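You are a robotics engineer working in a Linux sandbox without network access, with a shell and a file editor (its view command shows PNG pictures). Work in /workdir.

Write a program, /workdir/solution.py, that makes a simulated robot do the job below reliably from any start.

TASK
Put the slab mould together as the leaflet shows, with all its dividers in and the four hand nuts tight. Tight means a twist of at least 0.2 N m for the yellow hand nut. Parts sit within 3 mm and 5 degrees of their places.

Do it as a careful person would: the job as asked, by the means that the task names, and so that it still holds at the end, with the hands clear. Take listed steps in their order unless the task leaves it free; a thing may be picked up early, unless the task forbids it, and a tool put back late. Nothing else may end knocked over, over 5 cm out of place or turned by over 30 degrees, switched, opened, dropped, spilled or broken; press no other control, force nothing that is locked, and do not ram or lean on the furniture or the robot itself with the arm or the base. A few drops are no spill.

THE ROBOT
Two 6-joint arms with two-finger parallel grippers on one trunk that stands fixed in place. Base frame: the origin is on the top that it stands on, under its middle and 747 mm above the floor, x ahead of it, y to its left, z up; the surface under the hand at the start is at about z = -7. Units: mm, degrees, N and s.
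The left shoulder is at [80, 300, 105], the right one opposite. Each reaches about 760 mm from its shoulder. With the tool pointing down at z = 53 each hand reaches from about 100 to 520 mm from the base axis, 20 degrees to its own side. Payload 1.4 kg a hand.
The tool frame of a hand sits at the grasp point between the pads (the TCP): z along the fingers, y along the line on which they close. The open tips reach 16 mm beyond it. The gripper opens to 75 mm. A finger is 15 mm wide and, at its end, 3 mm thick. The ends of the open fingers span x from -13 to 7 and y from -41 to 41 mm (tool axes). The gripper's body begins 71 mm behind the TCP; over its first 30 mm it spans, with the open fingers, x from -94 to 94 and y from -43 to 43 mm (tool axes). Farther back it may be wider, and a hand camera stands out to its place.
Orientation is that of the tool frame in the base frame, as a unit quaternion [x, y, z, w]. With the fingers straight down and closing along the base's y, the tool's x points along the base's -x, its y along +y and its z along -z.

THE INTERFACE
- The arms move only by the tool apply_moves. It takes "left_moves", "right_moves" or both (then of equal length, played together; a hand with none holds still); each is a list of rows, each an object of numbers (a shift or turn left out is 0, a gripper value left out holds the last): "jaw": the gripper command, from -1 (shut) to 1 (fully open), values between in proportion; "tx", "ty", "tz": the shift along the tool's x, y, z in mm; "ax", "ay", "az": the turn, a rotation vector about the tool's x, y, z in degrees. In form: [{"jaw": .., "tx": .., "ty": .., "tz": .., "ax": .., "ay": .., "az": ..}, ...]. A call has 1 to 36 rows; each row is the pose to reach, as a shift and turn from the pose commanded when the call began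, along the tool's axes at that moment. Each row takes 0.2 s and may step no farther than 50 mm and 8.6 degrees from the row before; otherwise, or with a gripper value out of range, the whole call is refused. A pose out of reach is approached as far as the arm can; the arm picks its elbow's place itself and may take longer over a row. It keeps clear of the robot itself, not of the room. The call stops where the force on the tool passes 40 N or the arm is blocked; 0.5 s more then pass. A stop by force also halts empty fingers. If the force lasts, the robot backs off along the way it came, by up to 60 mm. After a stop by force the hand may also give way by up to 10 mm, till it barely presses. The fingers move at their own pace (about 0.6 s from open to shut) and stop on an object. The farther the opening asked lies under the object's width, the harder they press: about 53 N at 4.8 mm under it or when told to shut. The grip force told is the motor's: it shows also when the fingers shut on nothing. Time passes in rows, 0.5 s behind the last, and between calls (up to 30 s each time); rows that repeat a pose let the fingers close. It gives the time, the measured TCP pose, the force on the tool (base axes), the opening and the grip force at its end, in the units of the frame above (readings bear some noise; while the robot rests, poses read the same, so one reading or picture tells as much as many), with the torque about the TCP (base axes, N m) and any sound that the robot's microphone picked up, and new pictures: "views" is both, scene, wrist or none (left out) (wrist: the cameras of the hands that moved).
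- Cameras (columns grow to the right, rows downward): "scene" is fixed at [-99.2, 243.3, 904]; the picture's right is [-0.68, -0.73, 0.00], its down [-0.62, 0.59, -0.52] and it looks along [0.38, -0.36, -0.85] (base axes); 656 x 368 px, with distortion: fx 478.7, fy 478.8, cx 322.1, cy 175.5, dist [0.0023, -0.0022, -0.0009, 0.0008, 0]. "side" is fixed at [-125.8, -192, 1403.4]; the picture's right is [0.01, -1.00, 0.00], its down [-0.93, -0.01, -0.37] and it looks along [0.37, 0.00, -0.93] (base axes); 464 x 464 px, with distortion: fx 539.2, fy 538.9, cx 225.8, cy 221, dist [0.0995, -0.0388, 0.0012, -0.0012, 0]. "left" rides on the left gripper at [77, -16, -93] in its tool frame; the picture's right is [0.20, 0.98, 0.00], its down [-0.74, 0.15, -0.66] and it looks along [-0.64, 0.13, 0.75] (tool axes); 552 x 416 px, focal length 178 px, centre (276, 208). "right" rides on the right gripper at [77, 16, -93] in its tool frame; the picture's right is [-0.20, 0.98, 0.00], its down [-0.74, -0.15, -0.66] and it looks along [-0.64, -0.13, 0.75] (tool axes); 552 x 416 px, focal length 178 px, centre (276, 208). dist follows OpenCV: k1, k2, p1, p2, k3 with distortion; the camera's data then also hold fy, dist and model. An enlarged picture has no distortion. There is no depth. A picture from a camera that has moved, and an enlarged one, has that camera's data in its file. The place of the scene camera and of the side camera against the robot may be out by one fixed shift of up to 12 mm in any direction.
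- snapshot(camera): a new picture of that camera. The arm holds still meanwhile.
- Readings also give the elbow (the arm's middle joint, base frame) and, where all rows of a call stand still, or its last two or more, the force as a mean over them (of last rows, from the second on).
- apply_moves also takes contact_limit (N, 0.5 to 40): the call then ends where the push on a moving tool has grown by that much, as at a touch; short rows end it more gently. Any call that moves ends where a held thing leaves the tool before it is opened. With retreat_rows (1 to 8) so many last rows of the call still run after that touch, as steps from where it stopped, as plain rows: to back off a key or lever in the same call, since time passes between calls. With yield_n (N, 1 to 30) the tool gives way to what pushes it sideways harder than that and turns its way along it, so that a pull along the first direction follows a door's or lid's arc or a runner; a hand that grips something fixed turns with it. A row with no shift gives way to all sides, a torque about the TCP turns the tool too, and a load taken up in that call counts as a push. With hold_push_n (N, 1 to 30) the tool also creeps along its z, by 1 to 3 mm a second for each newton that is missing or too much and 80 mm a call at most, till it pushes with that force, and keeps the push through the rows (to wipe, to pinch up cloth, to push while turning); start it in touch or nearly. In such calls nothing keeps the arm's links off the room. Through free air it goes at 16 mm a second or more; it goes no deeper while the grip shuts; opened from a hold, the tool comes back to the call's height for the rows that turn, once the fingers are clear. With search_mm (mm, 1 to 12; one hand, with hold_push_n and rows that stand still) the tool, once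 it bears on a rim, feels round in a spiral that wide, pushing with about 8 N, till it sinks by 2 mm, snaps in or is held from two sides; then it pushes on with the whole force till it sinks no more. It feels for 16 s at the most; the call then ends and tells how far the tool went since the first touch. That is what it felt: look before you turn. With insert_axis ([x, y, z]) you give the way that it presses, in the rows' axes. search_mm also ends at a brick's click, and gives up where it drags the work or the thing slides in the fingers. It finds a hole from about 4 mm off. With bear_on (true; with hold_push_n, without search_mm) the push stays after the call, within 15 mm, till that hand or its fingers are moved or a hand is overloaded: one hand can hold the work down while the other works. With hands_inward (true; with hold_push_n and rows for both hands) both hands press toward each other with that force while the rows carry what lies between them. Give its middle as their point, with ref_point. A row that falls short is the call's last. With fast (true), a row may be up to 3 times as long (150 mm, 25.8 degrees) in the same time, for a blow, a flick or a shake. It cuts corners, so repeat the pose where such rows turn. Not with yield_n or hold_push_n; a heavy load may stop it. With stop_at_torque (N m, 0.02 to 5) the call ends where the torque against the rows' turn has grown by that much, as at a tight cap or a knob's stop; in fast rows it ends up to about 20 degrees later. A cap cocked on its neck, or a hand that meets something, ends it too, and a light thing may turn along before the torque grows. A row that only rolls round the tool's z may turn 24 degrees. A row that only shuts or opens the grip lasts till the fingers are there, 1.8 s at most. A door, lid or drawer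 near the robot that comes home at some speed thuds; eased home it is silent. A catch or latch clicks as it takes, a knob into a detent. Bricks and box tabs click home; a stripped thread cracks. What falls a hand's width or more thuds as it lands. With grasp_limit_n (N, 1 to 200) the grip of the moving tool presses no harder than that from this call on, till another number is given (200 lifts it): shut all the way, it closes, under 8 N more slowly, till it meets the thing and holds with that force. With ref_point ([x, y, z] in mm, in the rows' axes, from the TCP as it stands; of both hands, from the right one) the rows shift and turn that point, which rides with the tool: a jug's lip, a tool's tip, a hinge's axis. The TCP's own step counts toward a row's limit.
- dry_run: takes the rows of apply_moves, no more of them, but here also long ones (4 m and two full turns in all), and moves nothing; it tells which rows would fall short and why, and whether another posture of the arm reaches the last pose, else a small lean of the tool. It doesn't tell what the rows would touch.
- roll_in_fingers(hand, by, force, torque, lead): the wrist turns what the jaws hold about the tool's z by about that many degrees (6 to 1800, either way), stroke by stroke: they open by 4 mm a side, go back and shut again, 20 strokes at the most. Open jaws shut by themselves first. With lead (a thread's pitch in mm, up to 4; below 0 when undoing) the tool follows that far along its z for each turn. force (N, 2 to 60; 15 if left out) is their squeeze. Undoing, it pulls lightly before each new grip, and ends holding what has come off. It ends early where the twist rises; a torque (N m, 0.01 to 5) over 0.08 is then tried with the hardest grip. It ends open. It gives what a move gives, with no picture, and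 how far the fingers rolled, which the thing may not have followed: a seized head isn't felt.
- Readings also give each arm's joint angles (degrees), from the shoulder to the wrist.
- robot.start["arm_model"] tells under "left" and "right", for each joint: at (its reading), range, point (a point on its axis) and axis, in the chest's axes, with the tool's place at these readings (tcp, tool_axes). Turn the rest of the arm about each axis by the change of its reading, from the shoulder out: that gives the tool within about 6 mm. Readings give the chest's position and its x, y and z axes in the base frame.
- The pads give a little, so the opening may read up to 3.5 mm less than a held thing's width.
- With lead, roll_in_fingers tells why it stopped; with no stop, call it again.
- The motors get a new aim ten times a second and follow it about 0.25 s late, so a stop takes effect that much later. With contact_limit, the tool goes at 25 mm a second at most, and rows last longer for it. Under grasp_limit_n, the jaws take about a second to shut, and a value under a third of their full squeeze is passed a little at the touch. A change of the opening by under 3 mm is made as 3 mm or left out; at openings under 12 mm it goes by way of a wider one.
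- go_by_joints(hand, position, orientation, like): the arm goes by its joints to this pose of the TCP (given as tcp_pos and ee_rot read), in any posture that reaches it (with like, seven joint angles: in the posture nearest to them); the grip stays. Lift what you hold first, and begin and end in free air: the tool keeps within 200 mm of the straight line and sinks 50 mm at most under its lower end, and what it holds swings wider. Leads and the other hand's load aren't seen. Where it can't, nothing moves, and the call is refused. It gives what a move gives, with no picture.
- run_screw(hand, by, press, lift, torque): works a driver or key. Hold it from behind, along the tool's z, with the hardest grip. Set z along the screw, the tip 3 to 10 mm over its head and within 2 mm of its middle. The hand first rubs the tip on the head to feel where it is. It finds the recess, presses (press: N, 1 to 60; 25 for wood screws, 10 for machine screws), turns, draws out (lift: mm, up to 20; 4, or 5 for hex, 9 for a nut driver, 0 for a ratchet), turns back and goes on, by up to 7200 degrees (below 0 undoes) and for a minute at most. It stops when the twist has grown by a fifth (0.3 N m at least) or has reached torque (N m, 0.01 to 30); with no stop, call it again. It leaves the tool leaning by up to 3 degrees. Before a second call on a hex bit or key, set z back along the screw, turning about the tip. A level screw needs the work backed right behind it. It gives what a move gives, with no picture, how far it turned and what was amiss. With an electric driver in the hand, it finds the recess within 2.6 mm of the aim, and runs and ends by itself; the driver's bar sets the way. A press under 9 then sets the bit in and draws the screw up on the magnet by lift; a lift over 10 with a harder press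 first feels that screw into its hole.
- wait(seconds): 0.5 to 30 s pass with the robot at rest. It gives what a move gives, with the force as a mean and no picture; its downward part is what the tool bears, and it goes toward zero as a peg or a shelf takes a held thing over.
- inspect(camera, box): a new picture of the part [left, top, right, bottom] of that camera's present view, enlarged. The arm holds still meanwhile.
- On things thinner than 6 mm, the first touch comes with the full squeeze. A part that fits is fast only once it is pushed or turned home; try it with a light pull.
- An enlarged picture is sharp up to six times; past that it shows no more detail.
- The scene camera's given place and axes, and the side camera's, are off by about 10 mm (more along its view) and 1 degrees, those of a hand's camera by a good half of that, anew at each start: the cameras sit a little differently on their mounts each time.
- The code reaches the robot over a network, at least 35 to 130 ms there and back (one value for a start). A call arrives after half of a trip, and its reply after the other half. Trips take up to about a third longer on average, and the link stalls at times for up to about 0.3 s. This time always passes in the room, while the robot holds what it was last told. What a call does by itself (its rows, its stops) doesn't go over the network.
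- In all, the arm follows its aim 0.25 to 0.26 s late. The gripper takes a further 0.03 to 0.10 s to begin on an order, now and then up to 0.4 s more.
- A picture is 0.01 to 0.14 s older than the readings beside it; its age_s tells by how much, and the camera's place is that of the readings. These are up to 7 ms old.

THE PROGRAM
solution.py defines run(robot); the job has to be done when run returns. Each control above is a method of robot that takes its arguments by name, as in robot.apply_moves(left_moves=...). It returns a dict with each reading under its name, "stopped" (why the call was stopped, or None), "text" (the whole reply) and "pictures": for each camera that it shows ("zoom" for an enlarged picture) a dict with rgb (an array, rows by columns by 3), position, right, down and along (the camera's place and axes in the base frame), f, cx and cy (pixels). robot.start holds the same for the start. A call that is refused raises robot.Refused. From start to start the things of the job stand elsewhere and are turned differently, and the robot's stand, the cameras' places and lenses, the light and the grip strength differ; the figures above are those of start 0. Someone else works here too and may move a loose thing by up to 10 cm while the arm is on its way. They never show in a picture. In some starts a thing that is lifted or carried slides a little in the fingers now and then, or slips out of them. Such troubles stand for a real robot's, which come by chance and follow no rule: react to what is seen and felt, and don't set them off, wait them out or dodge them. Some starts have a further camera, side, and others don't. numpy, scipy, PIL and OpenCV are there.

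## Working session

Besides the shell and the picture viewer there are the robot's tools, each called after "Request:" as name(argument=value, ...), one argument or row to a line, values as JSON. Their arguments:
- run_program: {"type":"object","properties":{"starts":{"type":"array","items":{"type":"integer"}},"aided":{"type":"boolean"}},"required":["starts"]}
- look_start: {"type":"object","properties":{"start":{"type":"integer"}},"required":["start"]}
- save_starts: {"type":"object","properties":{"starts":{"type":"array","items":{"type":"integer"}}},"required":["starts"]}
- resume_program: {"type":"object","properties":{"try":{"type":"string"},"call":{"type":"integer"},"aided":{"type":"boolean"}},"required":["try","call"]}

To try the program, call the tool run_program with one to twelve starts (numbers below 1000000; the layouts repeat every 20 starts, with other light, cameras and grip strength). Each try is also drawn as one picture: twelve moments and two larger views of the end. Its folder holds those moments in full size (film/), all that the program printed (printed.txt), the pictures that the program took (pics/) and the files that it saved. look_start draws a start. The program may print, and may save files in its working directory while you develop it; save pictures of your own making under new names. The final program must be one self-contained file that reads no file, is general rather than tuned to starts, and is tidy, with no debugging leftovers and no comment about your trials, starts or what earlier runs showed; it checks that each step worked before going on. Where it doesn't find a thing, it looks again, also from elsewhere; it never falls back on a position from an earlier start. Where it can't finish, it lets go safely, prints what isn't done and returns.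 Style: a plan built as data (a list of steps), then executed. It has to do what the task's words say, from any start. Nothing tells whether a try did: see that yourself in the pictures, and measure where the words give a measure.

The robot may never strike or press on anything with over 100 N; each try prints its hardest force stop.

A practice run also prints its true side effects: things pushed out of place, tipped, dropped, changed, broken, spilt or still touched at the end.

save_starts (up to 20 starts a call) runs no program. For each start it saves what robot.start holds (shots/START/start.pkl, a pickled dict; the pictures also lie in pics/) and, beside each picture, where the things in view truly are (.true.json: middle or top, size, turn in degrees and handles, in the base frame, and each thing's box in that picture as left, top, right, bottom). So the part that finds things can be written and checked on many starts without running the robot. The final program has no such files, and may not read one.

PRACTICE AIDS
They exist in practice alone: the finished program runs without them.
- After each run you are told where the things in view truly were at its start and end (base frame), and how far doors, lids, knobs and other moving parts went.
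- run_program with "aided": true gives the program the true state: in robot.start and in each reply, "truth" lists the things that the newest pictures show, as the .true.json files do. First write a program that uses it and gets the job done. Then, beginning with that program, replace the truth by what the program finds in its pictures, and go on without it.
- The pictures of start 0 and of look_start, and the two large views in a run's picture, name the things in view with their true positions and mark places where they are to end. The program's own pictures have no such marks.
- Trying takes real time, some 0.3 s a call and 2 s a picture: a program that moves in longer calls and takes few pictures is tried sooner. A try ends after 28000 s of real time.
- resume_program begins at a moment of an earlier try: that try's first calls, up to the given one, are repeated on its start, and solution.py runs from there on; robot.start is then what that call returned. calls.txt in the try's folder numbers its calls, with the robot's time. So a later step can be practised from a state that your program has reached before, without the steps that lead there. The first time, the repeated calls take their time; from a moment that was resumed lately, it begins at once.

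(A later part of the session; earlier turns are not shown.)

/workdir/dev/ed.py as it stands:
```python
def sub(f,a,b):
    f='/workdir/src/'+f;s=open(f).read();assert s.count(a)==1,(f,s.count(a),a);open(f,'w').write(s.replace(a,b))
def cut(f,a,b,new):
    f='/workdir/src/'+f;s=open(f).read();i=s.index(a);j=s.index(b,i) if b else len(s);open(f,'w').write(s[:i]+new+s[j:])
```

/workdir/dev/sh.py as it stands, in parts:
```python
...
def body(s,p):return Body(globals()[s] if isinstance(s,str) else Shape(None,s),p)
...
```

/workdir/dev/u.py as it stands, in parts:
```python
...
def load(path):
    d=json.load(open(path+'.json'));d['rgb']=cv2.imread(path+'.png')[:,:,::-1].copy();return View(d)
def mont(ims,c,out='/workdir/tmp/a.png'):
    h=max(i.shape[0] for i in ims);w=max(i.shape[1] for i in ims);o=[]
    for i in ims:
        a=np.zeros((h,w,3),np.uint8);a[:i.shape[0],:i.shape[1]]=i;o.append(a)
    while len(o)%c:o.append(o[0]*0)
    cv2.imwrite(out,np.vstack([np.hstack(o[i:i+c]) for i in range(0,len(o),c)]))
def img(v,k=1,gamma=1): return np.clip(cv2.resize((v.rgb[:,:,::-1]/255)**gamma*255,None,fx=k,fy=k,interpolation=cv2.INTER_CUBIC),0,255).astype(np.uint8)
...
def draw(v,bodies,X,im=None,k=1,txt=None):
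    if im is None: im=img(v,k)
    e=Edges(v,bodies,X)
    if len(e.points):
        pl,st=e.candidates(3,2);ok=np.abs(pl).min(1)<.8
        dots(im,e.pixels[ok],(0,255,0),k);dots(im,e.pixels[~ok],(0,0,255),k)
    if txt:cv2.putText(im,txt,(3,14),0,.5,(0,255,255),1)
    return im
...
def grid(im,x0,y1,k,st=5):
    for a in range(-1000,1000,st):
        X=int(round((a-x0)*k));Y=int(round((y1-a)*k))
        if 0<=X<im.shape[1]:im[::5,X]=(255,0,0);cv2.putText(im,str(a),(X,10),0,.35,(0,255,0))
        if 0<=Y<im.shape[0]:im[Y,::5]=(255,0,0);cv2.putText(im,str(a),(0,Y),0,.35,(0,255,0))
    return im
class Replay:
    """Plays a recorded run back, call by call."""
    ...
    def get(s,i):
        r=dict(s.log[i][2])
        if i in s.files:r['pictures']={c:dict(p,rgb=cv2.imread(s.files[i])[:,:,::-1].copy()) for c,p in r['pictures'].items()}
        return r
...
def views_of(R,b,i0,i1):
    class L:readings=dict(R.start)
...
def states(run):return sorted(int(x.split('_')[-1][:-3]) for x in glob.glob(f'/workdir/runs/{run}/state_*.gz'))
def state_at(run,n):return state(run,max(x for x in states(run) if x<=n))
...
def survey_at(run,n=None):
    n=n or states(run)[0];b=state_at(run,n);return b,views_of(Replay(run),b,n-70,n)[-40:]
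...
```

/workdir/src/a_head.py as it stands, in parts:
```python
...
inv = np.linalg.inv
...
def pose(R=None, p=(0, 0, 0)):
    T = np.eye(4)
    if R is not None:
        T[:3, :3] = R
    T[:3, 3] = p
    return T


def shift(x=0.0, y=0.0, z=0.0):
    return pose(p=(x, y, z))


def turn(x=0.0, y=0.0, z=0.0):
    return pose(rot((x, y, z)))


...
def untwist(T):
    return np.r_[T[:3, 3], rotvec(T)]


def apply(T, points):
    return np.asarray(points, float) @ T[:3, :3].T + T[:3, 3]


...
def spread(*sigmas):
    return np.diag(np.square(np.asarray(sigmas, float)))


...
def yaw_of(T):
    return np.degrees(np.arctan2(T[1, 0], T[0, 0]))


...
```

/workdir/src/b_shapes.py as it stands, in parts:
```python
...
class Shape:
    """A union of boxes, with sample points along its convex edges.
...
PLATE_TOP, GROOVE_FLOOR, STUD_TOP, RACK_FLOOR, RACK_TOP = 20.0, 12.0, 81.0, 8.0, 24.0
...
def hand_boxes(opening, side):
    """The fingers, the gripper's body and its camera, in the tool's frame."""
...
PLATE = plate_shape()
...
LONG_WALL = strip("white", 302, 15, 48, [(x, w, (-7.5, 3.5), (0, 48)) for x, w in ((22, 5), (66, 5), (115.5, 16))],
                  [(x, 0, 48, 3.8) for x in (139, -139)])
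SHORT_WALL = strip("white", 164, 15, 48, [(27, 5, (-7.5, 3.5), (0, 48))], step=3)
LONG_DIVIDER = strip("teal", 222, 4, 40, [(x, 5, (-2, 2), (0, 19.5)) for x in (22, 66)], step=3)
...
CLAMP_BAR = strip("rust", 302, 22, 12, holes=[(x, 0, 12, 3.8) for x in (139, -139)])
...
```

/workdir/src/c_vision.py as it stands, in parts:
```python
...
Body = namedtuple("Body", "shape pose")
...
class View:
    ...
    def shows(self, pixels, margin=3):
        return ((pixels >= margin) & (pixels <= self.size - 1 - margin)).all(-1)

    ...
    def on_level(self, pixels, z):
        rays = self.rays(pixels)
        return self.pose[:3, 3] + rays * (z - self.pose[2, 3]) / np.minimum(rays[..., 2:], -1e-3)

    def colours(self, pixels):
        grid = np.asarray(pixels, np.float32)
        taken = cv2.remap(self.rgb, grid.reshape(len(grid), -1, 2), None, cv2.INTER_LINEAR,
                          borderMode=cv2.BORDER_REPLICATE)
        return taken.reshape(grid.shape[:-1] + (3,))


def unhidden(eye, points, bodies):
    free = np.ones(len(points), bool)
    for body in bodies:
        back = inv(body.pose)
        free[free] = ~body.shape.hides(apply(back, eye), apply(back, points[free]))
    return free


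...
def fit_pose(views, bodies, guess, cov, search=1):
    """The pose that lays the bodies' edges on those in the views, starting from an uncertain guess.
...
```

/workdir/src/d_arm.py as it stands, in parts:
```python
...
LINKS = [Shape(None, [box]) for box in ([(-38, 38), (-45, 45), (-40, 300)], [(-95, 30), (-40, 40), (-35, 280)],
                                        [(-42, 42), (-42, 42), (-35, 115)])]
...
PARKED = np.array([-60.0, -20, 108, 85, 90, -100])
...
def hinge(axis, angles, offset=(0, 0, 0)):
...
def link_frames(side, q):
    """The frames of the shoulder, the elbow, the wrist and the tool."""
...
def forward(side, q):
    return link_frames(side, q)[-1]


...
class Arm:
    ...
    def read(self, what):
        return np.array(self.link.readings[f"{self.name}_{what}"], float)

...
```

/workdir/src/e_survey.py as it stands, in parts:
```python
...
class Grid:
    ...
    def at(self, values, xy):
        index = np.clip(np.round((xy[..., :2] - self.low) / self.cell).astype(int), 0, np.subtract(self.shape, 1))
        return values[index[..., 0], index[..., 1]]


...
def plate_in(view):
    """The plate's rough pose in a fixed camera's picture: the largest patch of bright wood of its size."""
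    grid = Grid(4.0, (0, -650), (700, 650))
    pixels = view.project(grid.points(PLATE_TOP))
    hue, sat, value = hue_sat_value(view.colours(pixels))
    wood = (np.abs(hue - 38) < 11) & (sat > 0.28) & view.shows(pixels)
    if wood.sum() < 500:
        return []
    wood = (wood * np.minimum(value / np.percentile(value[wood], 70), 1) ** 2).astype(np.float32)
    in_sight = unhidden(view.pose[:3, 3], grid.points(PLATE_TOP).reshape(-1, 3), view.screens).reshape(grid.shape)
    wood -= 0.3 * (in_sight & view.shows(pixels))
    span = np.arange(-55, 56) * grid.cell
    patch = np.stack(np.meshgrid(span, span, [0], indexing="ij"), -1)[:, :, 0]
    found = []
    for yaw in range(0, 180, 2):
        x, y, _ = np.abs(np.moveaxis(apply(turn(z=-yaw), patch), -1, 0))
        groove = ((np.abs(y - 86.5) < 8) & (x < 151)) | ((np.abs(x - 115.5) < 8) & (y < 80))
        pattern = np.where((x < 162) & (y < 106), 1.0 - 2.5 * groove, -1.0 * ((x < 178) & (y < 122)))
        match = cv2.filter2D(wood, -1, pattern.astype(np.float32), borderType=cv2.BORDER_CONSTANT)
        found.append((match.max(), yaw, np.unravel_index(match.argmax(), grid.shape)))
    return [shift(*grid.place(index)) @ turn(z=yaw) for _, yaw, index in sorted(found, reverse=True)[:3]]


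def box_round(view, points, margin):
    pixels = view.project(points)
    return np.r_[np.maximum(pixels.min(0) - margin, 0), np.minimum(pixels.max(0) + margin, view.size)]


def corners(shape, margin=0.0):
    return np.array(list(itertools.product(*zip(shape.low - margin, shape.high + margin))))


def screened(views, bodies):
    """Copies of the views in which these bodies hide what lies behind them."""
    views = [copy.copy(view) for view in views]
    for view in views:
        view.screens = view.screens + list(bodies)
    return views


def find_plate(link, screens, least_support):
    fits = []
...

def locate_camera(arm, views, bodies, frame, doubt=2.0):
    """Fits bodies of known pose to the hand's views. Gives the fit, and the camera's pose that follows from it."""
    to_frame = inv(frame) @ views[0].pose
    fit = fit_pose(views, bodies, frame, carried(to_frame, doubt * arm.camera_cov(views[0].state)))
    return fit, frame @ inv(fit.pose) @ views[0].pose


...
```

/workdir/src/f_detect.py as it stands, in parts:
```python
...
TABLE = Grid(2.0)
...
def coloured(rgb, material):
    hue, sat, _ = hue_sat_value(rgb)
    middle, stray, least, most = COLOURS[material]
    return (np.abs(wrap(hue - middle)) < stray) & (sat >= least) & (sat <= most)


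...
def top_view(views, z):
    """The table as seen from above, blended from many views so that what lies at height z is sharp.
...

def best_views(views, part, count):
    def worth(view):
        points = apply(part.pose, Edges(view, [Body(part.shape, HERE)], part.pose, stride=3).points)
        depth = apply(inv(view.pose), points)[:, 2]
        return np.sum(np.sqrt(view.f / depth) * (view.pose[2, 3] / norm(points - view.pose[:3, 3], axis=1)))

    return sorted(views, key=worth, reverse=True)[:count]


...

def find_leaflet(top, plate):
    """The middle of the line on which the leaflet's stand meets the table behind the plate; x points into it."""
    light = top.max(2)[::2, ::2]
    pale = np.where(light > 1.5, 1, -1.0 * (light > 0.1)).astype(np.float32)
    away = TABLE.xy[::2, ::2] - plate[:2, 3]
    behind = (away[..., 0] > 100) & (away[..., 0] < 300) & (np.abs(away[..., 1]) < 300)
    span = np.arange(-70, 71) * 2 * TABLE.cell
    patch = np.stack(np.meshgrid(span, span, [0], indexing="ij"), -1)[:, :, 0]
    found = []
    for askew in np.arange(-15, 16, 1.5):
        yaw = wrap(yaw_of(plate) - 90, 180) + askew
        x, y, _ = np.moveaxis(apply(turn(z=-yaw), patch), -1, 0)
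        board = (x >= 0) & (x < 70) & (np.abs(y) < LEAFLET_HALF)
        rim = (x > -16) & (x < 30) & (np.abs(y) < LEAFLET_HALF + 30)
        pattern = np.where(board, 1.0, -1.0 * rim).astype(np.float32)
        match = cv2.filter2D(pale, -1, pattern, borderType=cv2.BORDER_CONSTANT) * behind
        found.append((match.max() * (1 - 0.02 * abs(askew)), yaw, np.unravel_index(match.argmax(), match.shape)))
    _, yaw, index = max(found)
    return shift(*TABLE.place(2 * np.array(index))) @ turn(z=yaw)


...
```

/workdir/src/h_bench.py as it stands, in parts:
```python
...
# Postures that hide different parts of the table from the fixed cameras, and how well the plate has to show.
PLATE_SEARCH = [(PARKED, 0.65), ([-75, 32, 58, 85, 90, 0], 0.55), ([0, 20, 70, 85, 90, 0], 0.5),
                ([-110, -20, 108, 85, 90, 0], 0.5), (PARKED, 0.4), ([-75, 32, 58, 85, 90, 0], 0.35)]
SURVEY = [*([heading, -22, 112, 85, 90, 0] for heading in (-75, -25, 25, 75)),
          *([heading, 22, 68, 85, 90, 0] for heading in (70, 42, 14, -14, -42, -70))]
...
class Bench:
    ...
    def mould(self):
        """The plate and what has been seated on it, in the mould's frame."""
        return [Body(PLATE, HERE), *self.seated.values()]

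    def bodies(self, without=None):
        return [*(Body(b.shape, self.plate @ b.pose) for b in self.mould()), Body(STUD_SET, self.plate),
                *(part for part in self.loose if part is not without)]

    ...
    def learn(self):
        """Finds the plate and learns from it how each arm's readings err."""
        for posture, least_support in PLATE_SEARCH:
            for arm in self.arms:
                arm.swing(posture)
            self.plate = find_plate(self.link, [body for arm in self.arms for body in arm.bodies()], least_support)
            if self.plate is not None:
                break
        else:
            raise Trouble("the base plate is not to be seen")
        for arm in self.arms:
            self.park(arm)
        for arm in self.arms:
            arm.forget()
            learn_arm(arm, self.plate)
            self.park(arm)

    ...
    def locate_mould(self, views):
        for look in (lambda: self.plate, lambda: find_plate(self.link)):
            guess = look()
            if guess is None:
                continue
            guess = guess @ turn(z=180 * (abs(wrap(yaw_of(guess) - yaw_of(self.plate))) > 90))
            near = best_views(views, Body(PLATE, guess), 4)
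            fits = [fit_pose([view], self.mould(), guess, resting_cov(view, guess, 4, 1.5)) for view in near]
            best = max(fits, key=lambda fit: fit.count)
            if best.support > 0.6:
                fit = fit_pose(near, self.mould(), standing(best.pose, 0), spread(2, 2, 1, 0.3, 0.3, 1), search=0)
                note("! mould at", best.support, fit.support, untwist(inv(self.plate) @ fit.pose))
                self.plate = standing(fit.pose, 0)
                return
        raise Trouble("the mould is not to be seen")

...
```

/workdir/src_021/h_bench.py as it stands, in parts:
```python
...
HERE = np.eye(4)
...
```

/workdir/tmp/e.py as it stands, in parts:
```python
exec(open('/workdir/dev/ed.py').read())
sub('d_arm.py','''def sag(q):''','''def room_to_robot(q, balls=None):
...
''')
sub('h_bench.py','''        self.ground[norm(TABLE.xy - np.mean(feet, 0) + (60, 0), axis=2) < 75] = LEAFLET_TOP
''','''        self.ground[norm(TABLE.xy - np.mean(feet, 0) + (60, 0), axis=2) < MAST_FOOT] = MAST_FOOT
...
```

View /workdir/tmp/a.png

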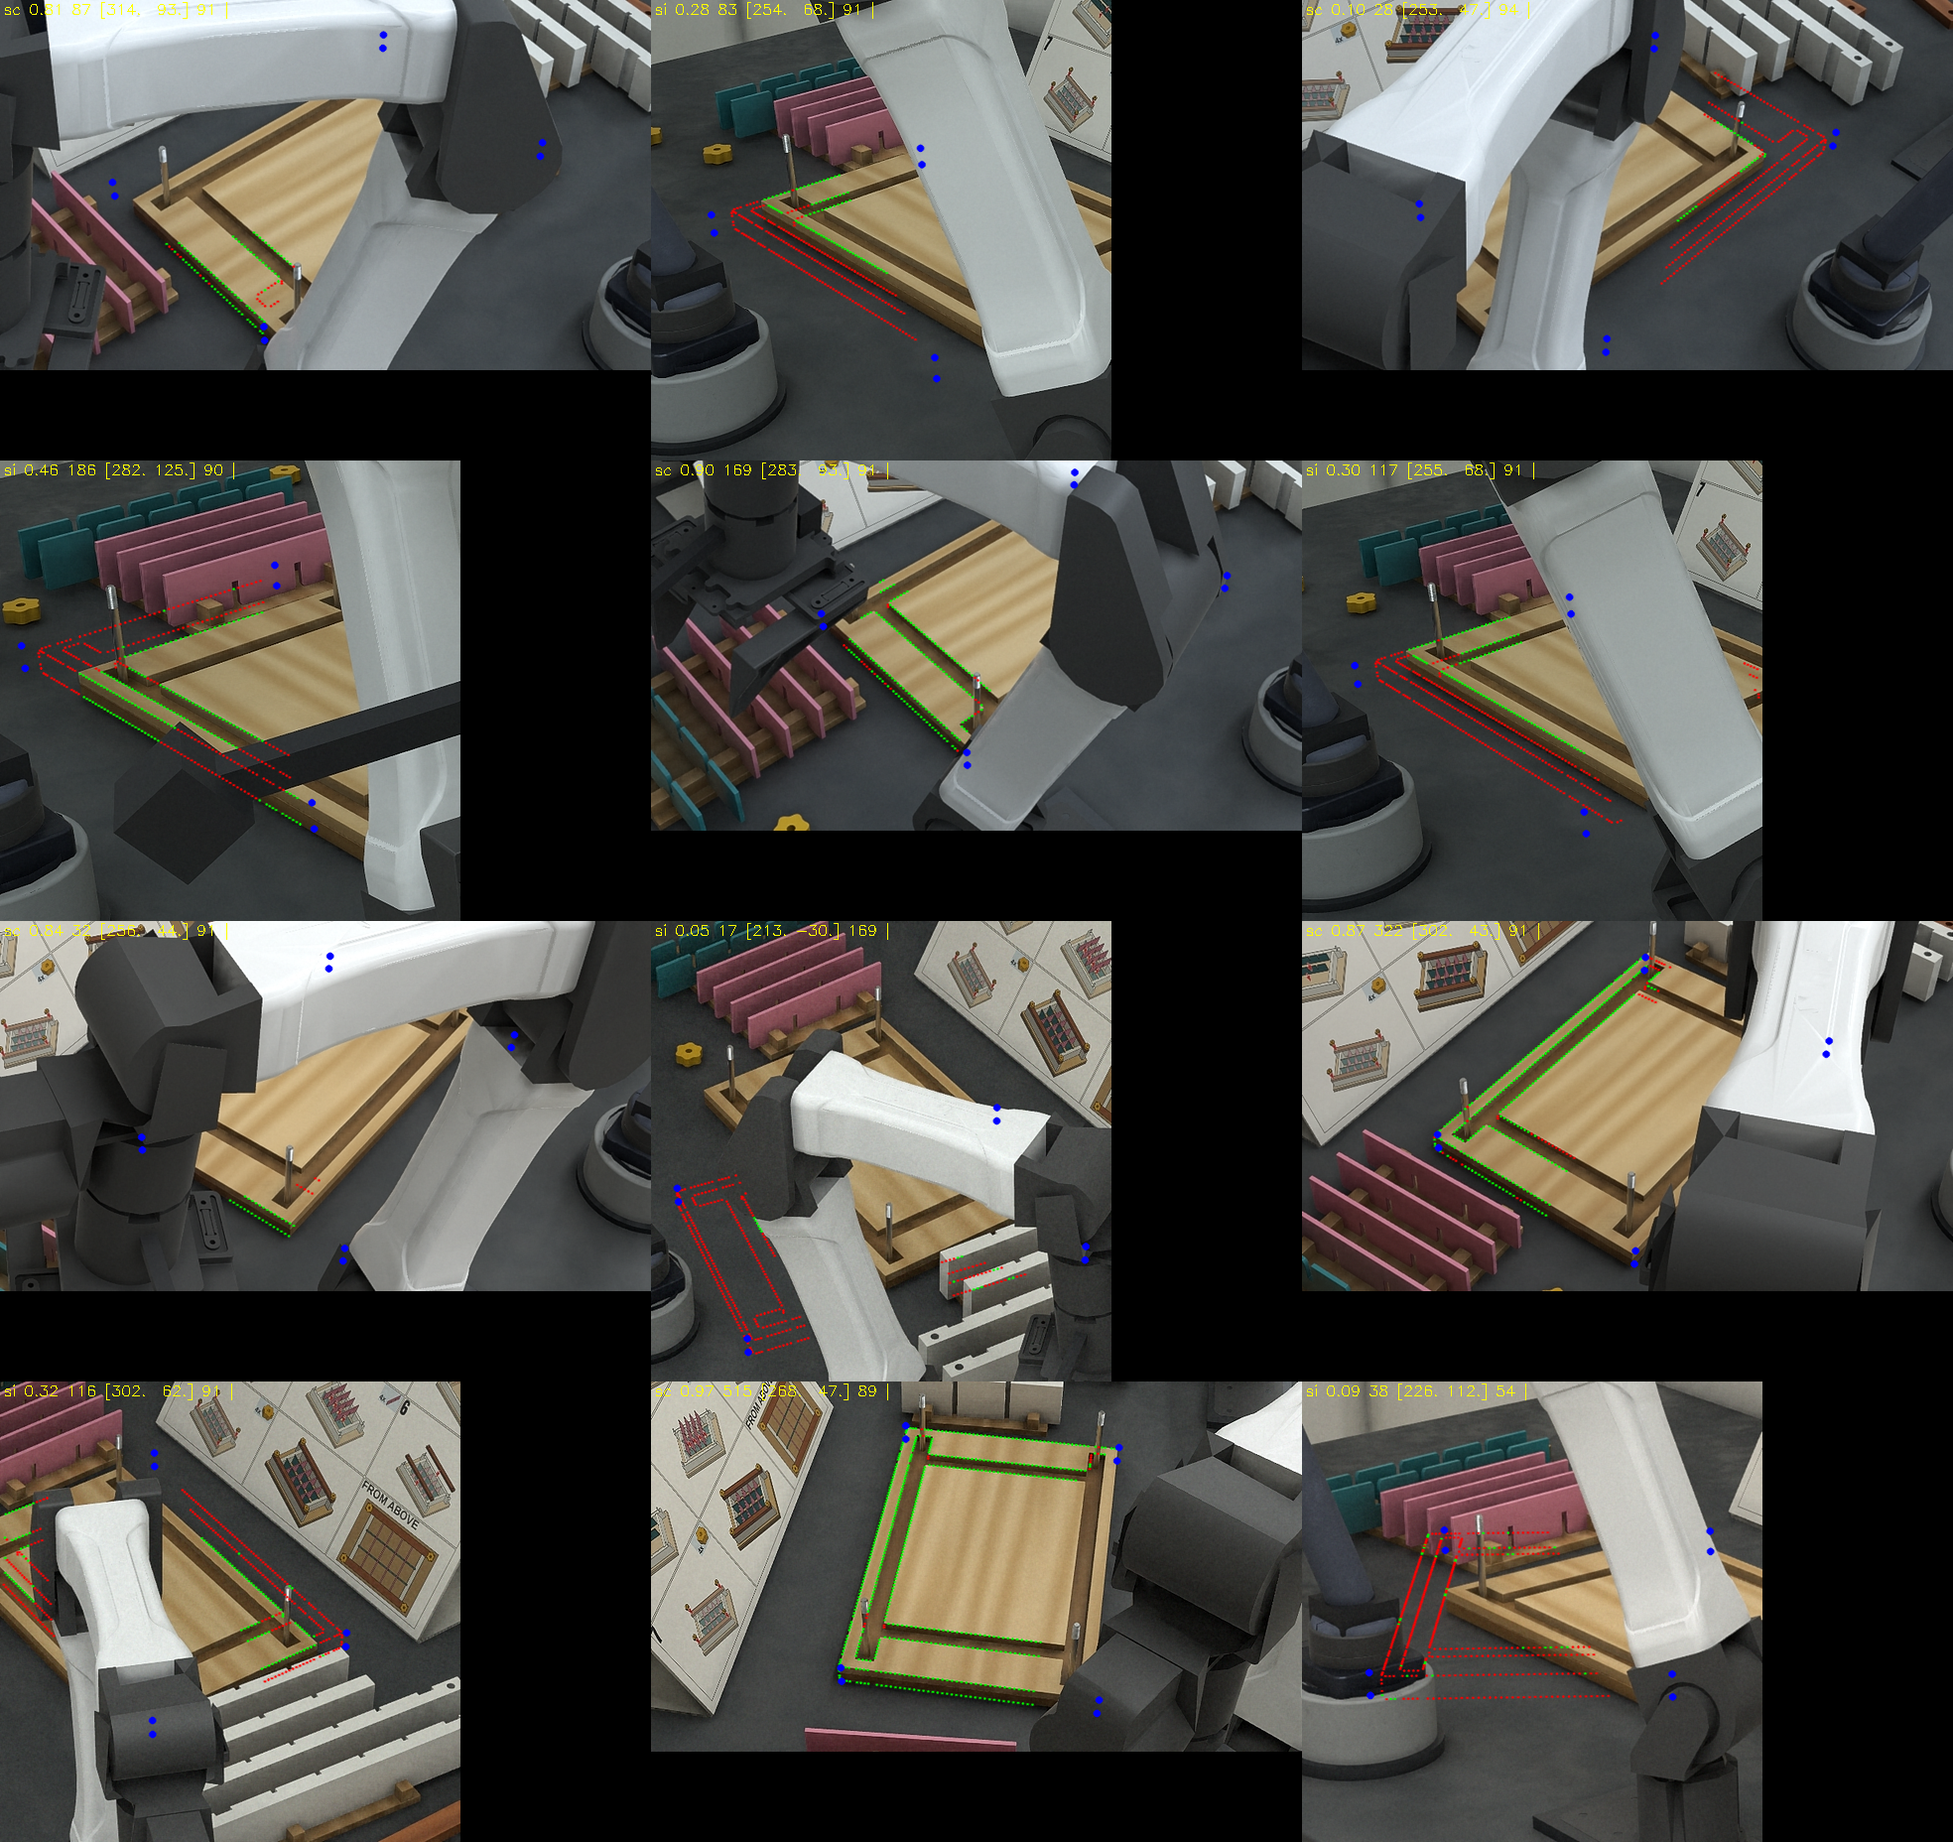

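```bash
cd /workdir && cat > tmp/t1.py <<'E'
exec(open('/workdir/dev/u.py').read())
cases=[]
for d in sorted(glob.glob('shots/*')):
    st=pickle.load(open(d+'/start.pkl','rb'));P=None
    for f in glob.glob(d+'/pics/*.true.json'):
        j=json.load(open(f))
        for t in (j if isinstance(j,list) else j.get('things',[])):
            if 'plate' in t['name']:P=shift(*t['centre'][:2])@turn(z=t['yaw']+(90 if t['size'][0]<t['size'][1] else 0))
    if P is None:continue
    cases.append((d,P,[np.array(st['pictures'][c]['position']) for c in('scene','side') if c in st['pictures']]))
for run in glob.glob('runs/021*')+glob.glob('runs/018*'):
    R=Replay(run[5:]);P=state_at(run[5:],200).plate if states(run[5:]) else shift(283,95)@turn(z=91)
    cases.append((run,P,[np.array(R.start['pictures'][c]['position']) for c in('scene','side') if c in R.start['pictures']]))
print(len(cases),[len(c[2]) for c in cases],[round(yaw_of(c[1])) for c in cases[:8]])
Q=[PARKED,[-75,32,58,85,90,0],[-75,45,35,85,90,0],[-100,32,58,85,90,0],[0,20,70,85,90,0],[-110,-20,108,85,90,0],[0,-40,125,85,90,0],[40,-40,125,85,90,0],[-45,32,58,85,90,0]]
M=[]
for q in Q:
    q=np.array(q,float);B=[]
    for s in(1,-1):
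        F=link_frames(s,q);B+=[Body(a,b) for a,b in zip(LINKS,F)]+[Body(Shape(None,hand_boxes(75,s)),F[3])]
    m=np.array([[unhidden(e,apply(P,PLATE.samples[::5,0]),B).mean() for e in (E*2)[:2]] for _,P,E in cases]);M.append(m)
    print(q,forward(1,q)[:3,3].round(),'scene',np.percentile(m[:,0],[0,5,20,50]),'best',np.percentile(m.max(1),[0,5,20,50]))
M=np.array(M)
for c in itertools.combinations(range(len(Q)),2):
    x=M[list(c)].max(0)
    if x[:,0].min()>.55:print(c,np.percentile(x[:,0],[0,5,20]),np.percentile(x.max(1),[0,5,20]))
E
python3 tmp/t1.py
```

```text
20 [2, 2, 2, 2, 2, 2, 2, 2, 2, 2, 2, 2, 2, 2, 2, 2, 2, 2, 2, 2] [89, 88, 86, 92, 88, 97, 92, 83]
[ -60.  -20.  108.   85.   90. -100.] [127. 503. 184.] scene [0.05 0.07 0.1  0.47] best [0.07 0.32 0.87 1.  ]
[-75.  32.  58.  85.  90.   0.] [159. 669. 146.] scene [0.35 0.57 0.61 0.93] best [0.82 0.84 1.   1.  ]
[-75.  45.  35.  85.  90.   0.] [178. 742. 150.] scene [0.51 0.69 0.79 1.  ] best [0.99 1.   1.   1.  ]
[-100.   32.   58.   85.   90.    0.] [ -6. 676. 146.] scene [0.4  0.51 0.75 1.  ] best [0.77 0.83 1.   1.  ]
[ 0. 20. 70. 85. 90.  0.] [392. 300. 170.] scene [0.16 0.39 0.47 0.55] best [0.56 0.58 0.63 0.99]
[-110.  -20.  108.   85.   90.    0.] [  6. 449. 178.] scene [0.09 0.13 0.45 0.71] best [0.38 0.48 0.88 1.  ]
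[  0. -40. 125.  85.  90.   0.] [148. 300. 144.] scene [0.06 0.07 0.16 0.56] best [0.17 0.29 0.78 1.  ]
[ 40. -40. 125.  85.  90.   0.] [127. 244. 144.] scene [0.33 0.36 0.49 0.72] best [0.46 0.49 0.78 0.97]
[-45.  32.  58.  85.  90.   0.] [330. 570. 146.] scene [0.25 0.26 0.56 0.7 ] best [0.67 0.72 0.94 1.  ]
(1, 7) [0.58 0.59 0.68] [0.82 0.84 1.  ]
(1, 8) [0.58 0.6  0.61] [0.85 0.87 1.  ]
(2, 7) [0.68 0.73 0.8 ] [0.99 1.   1.  ]
(2, 8) [0.6  0.7  0.79] [0.99 1.   1.  ]
(3, 8) [0.58 0.6  0.76] [0.85 0.87 1.  ]
(5, 8) [0.58 0.6  0.67] [0.85 0.87 1.  ]
(7, 8) [0.58 0.61 0.66] [0.73 0.84 0.97]
```

```bash
cd /workdir && cat > tmp/t1.py <<'E'
exec(open('/workdir/dev/u.py').read())
b,V=survey_at('021_start65');b2,V2=survey_at('021_start78')
print(V[18].pose[:3,3],V2[38].pose[:3,3])
mont([img(V[18]),img(V[0]),img(V2[38]),cv2.imread('runs/021_start65/film/00_0s.png')],2)
E
python3 tmp/t1.py
```

```text
[159.57 535.2  264.12] [ 188.26 -533.11  262.8 ]
```

View /workdir/tmp/a.png

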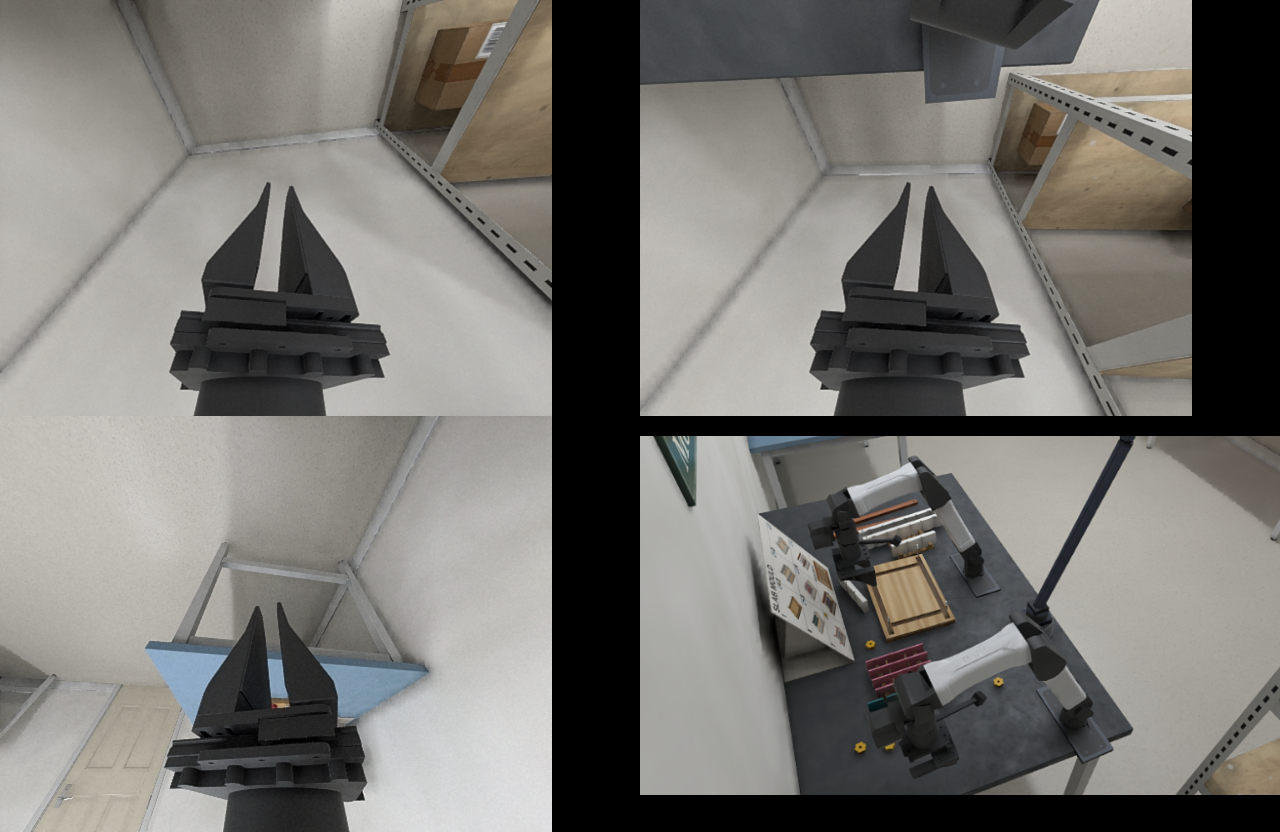

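```bash
cd /workdir && cat > tmp/t1.py <<'E'
exec(open('/workdir/dev/u.py').read())
b,V=survey_at('021_start65');b2,V2=survey_at('021_start78')
print(V[18].on_level([(283,132),(192,147),(378,122)],-740),V[0].on_level([(372,75),(350,163)],-740),V2[38].on_level([(150,226),(420,252)],0))
E
python3 tmp/t1.py
```

```text
[[ 221.66  899.89 -740.  ]
 [ 773.16  908.91 -740.  ]
 [-274.6   920.39 -740.  ]] [[-284.99  500.61 -740.  ]
 [-278.72  939.74 -740.  ]] [[ -70.47 -905.23    0.  ]
 [ 663.43 -949.66    0.  ]]
```

```bash
cd /workdir && cat > tmp/e1.py <<'E'
exec(open('/workdir/dev/ed.py').read())
sub('e_survey.py','''    in_sight = unhidden(view.pose[:3, 3], grid.points(PLATE_TOP).reshape(-1, 3), view.screens).reshape(grid.shape)
    wood -= 0.3 * (in_sight & view.shows(pixels))
''','')
cut('e_survey.py','def screened','def locate_camera','''def find_plate(link, least_support):
    fits = []
    for camera in link.fixed_cameras:
        view = link.view(camera)
        guesses = plate_in(view)
        if guesses:
            close = link.view(camera, box_round(view, apply(guesses[0], corners(PLATE)), 12))
            fits += [fit_pose([close], [Body(PLATE, HERE)], guess, spread(8, 8, 0.1, 0.6, 0.6, 2)) for guess in guesses]
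    fits = [fit for fit in fits if fit.support > least_support and fit.count > 150]
    if not fits:
        return None
    best = max(fits, key=lambda fit: fit.support).pose
    return shift(*best[:2, 3]) @ turn(z=yaw_of(best))


''')
sub('f_detect.py','def best_views','''def screened(views, bodies):
    """Copies of the views in which these bodies hide what lies behind them."""
    views = [copy.copy(view) for view in views]
    for view in views:
        view.screens = view.screens + list(bodies)
    return views


def best_views''')
sub('h_bench.py','find_plate(self.link, [body for arm in self.arms for body in arm.bodies()], least_support)','find_plate(self.link, least_support)')
cut('h_bench.py','PLATE_SEARCH =','SURVEY = [','''PLATE_SEARCH = [([-75, 36, 52, 85, 90, 0], 0.55), (PARKED, 0.5), ([40, -30, 115, 85, 90, 0], 0.45),
                ([0, 20, 70, 85, 90, 0], 0.4), ([-95, 36, 52, 85, 90, 0], 0.3)]
''')
# mould search
sub('f_detect.py','def find_leaflet','''def mould_guesses(views, bodies, before):
    """The mould's earlier pose, and then poses round it at which the tops of its parts lie on their colours."""
    yield before
    span = np.arange(-180, 181, 6)
    x, y, yaw = np.reshape(np.meshgrid(span, span, np.arange(-36, 37, 3)), (3, -1))
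    poses = before @ hinge(2, yaw, np.c_[x, y, 0 * x])
    score = np.zeros(len(poses))
    for shape in {body.shape for body in bodies} & {PLATE, LONG_WALL, SHORT_WALL, LONG_DIVIDER, CLAMP_BAR}:
        rim = shape.samples[np.isclose(shape.samples[:, 0, 2], shape.high[2])][::8]
        inner = rim[:, 0] - min(shape.high[1], 5) * (rim[:, 2] + rim[:, 3]) * (1, 1, 0)
        points = np.concatenate([apply(body.pose, inner) for body in bodies if body.shape is shape])
        top = top_view(views, points[0, 2])
        shown = coloured(top, shape.material) & (top.max(2) > (1.5 if shape.material == "white" else 0.9))
        shown = cv2.GaussianBlur(shown.astype(np.float32), (0, 0), 1.5)
        score += np.mean([TABLE.at(shown, poses @ np.r_[point, 1]) for point in points], 0)
    for _ in range(4):
        best = score.argmax()
        yield poses[best]
        score[(np.hypot(x - x[best], y - y[best]) < 13) & (np.abs(yaw - yaw[best]) < 5)] = 0


def find_leaflet''')
cut('h_bench.py','        for look in (lambda: self.plate','            near = best_views(views, Body(PLATE, guess), 4)','''        for guess in mould_guesses(views, self.mould(), self.plate):
''')
sub('f_detect.py','(away[..., 0] > 100)','(away[..., 0] > 70)')
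sub('f_detect.py','np.arange(-15, 16, 1.5)','np.arange(-24, 25, 1.5)')
sub('f_detect.py','(1 - 0.02 * abs(askew))','(1 - 0.02 * min(abs(askew), 6))')
E
python3 tmp/e1.py; cat > tmp/t1.py <<'E'
exec(open('/workdir/dev/u.py').read())
for run,n in (('021_start60',1046),('021_start68',1271),('021_start73',1177)):
    b=state_at(run,n);V=views_of(Replay(run),b,n-75,n)[-40:];t=time.time()
    print([untwist(inv(b.plate)@g)[[0,1,5]] for g in mould_guesses(V,b.mould(),b.plate)],time.time()-t)
    b.locate_mould(V)
for run,n in (('021_start60',141),('021_start68',771),('021_start61',None),('021_start78',None)):
    if n is None:
        n=[int(l.split()[0]) for l in open(f'runs/{run}/notes.txt') if 'mould at' in l][1]
    b=state_at(run,n);V=views_of(Replay(run),b,n-75,n)[-40:];b.plate=b.plate@shift(70,-60)@turn(z=12);print(run,n,list(b.seated))
    b.locate_mould(V)
run,n='021_start63',1172
b=state_at(run,n);V=views_of(Replay(run),b,n-75,n)[-40:];print(untwist(find_leaflet(top_view(V,4.),b.plate)))
for run in sorted(glob.glob('runs/021*')+glob.glob('runs/018*')):
    if states(run[5:]):
        b,V=survey_at(run[5:]);L=find_leaflet(top_view(V,4.),b.plate);print(run,untwist(inv(b.plate@turn(z=-90))@L)[[0,1,5]])
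E
python3 tmp/t1.py
```

```text
[array([-0.,  0.,  0.]), array([138., -72.,   0.]), array([138., -72.,  -6.]), array([150., -78.,   0.]), array([138., -72.,   6.])] 5.944547891616821
    ! mould at 0.88 0.65 [141.19 -78.85  -0.15   0.04   0.14  -0.54]
[array([ 0.,  0., -0.]), array([24.,  6., -6.]), array([ 24.,  12., -12.]), array([24.,  6., -0.]), array([30., 18., -6.])] 5.98060154914856
    ! mould at 0.83 0.74 [24.52  4.29 -0.39  0.26 -0.21 -6.38]
[array([ 0.,  0., -0.]), array([156., -72., -12.]), array([156., -72.,  -6.]), array([144., -66.,  -9.]), array([156., -66., -18.])] 6.385879755020142
    ! mould at 0.86 0.72 [156.39 -76.5   -0.23  -0.11   0.21 -12.09]
021_start60 141 []
    ! mould at 0.97 0.86 [-55.97  74.64  -0.02   0.05   0.41 -11.88]
021_start68 771 [('long wall', 0), ('long wall', 1), ('short wall', 1), ('short wall', 0), ('long divider', 0), ('long divider', 1), ('short divider', 2), ('short divider', 0)]
    ! mould at 0.86 0.72 [-56.31  73.04  -0.56   0.09   0.08 -11.93]
021_start61 275 [('long wall', 0)]
    ! mould at 0.93 0.67 [-57.42  71.73  -0.63  -0.35   0.16 -12.09]
021_start78 277 [('long wall', 0)]
    ! mould at 0.92 0.93 [-55.84  72.8   -0.3   -0.29   0.01 -12.16]
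[516.  104.    0.    0.    0.   -0.6]
runs/018_start41 [201.94  56.05  -1.5 ]
runs/018_start43 [196.39   8.17  -1.5 ]
runs/018_start47 [201.8  -39.14   0.  ]
runs/018_start49 [212.23 -94.57  -0.  ]
runs/018_start50 [172.59 -21.96   7.5 ]
runs/018_start51 [188.77  14.79  -0.  ]
runs/018_start53 [185.98 -37.45   3.  ]
runs/018_start59 [203.05  -1.75  -0.  ]
runs/021_start60 [207.28 -30.91   1.5 ]
runs/021_start61 [204.8   57.16  -0.  ]
runs/021_start62 [160.48 -24.04  -3.  ]
runs/021_start63 [194.83   7.35  -0.  ]
runs/021_start64 [200.88   4.36  -0.  ]
runs/021_start65 [208.86  -9.71  -0.  ]
runs/021_start66 [199.83 -37.26   3.  ]
runs/021_start68 [200.19 -15.9   -0.  ]
runs/021_start72 [204.68 -37.92   1.5 ]
runs/021_start73 [184.71 -35.39   3.  ]
runs/021_start78 [201.    -5.13   0.  ]
```

```bash
cd /workdir && cat > tmp/t1.py <<'E'
exec(open('/workdir/dev/u.py').read())
BOARD=Body(Shape("white",[[(0,300),(-215,215),(-3,0)]],step=6),shift(z=3)@turn(y=-59.5))
ims=[]
for run,n in (('021_start63',1172),('021_start63',141),('018_start50',None),('021_start62',None)):
    b,V=survey_at(run,n);L=find_leaflet(top_view(V,4.),b.plate)
    V=screened(V,b.bodies())
    near=best_views(V,Body(BOARD.shape,L@BOARD.pose),3)
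    f=fit_pose(near,[BOARD],L,spread(25,15,1,.3,2,6),search=3);print(untwist(L),untwist(f.pose),f.support,f.count)
    ims+=[draw(v,[BOARD],f.pose) for v in near]
mont(ims,3)
E
python3 tmp/t1.py
```

```text
[516.  104.    0.    0.    0.   -0.6] [453.62 114.24  -0.2    0.4    2.45  -9.01] 0.4064327485380117 139
[464.    52.     0.     0.     0.    -0.49] [465.53  47.12   0.03   0.87  -0.1   -1.05] 0.7728813559322034 228
[488.   -60.     0.     0.     0.     7.68] [490.52 -54.29  -1.42  -0.7    0.09   8.06] 0.7546468401486989 203
[432.   -88.     0.     0.     0.    -3.31] [432.87 -78.41   0.88  -1.04   0.19  -4.54] 0.8407643312101911 264
```

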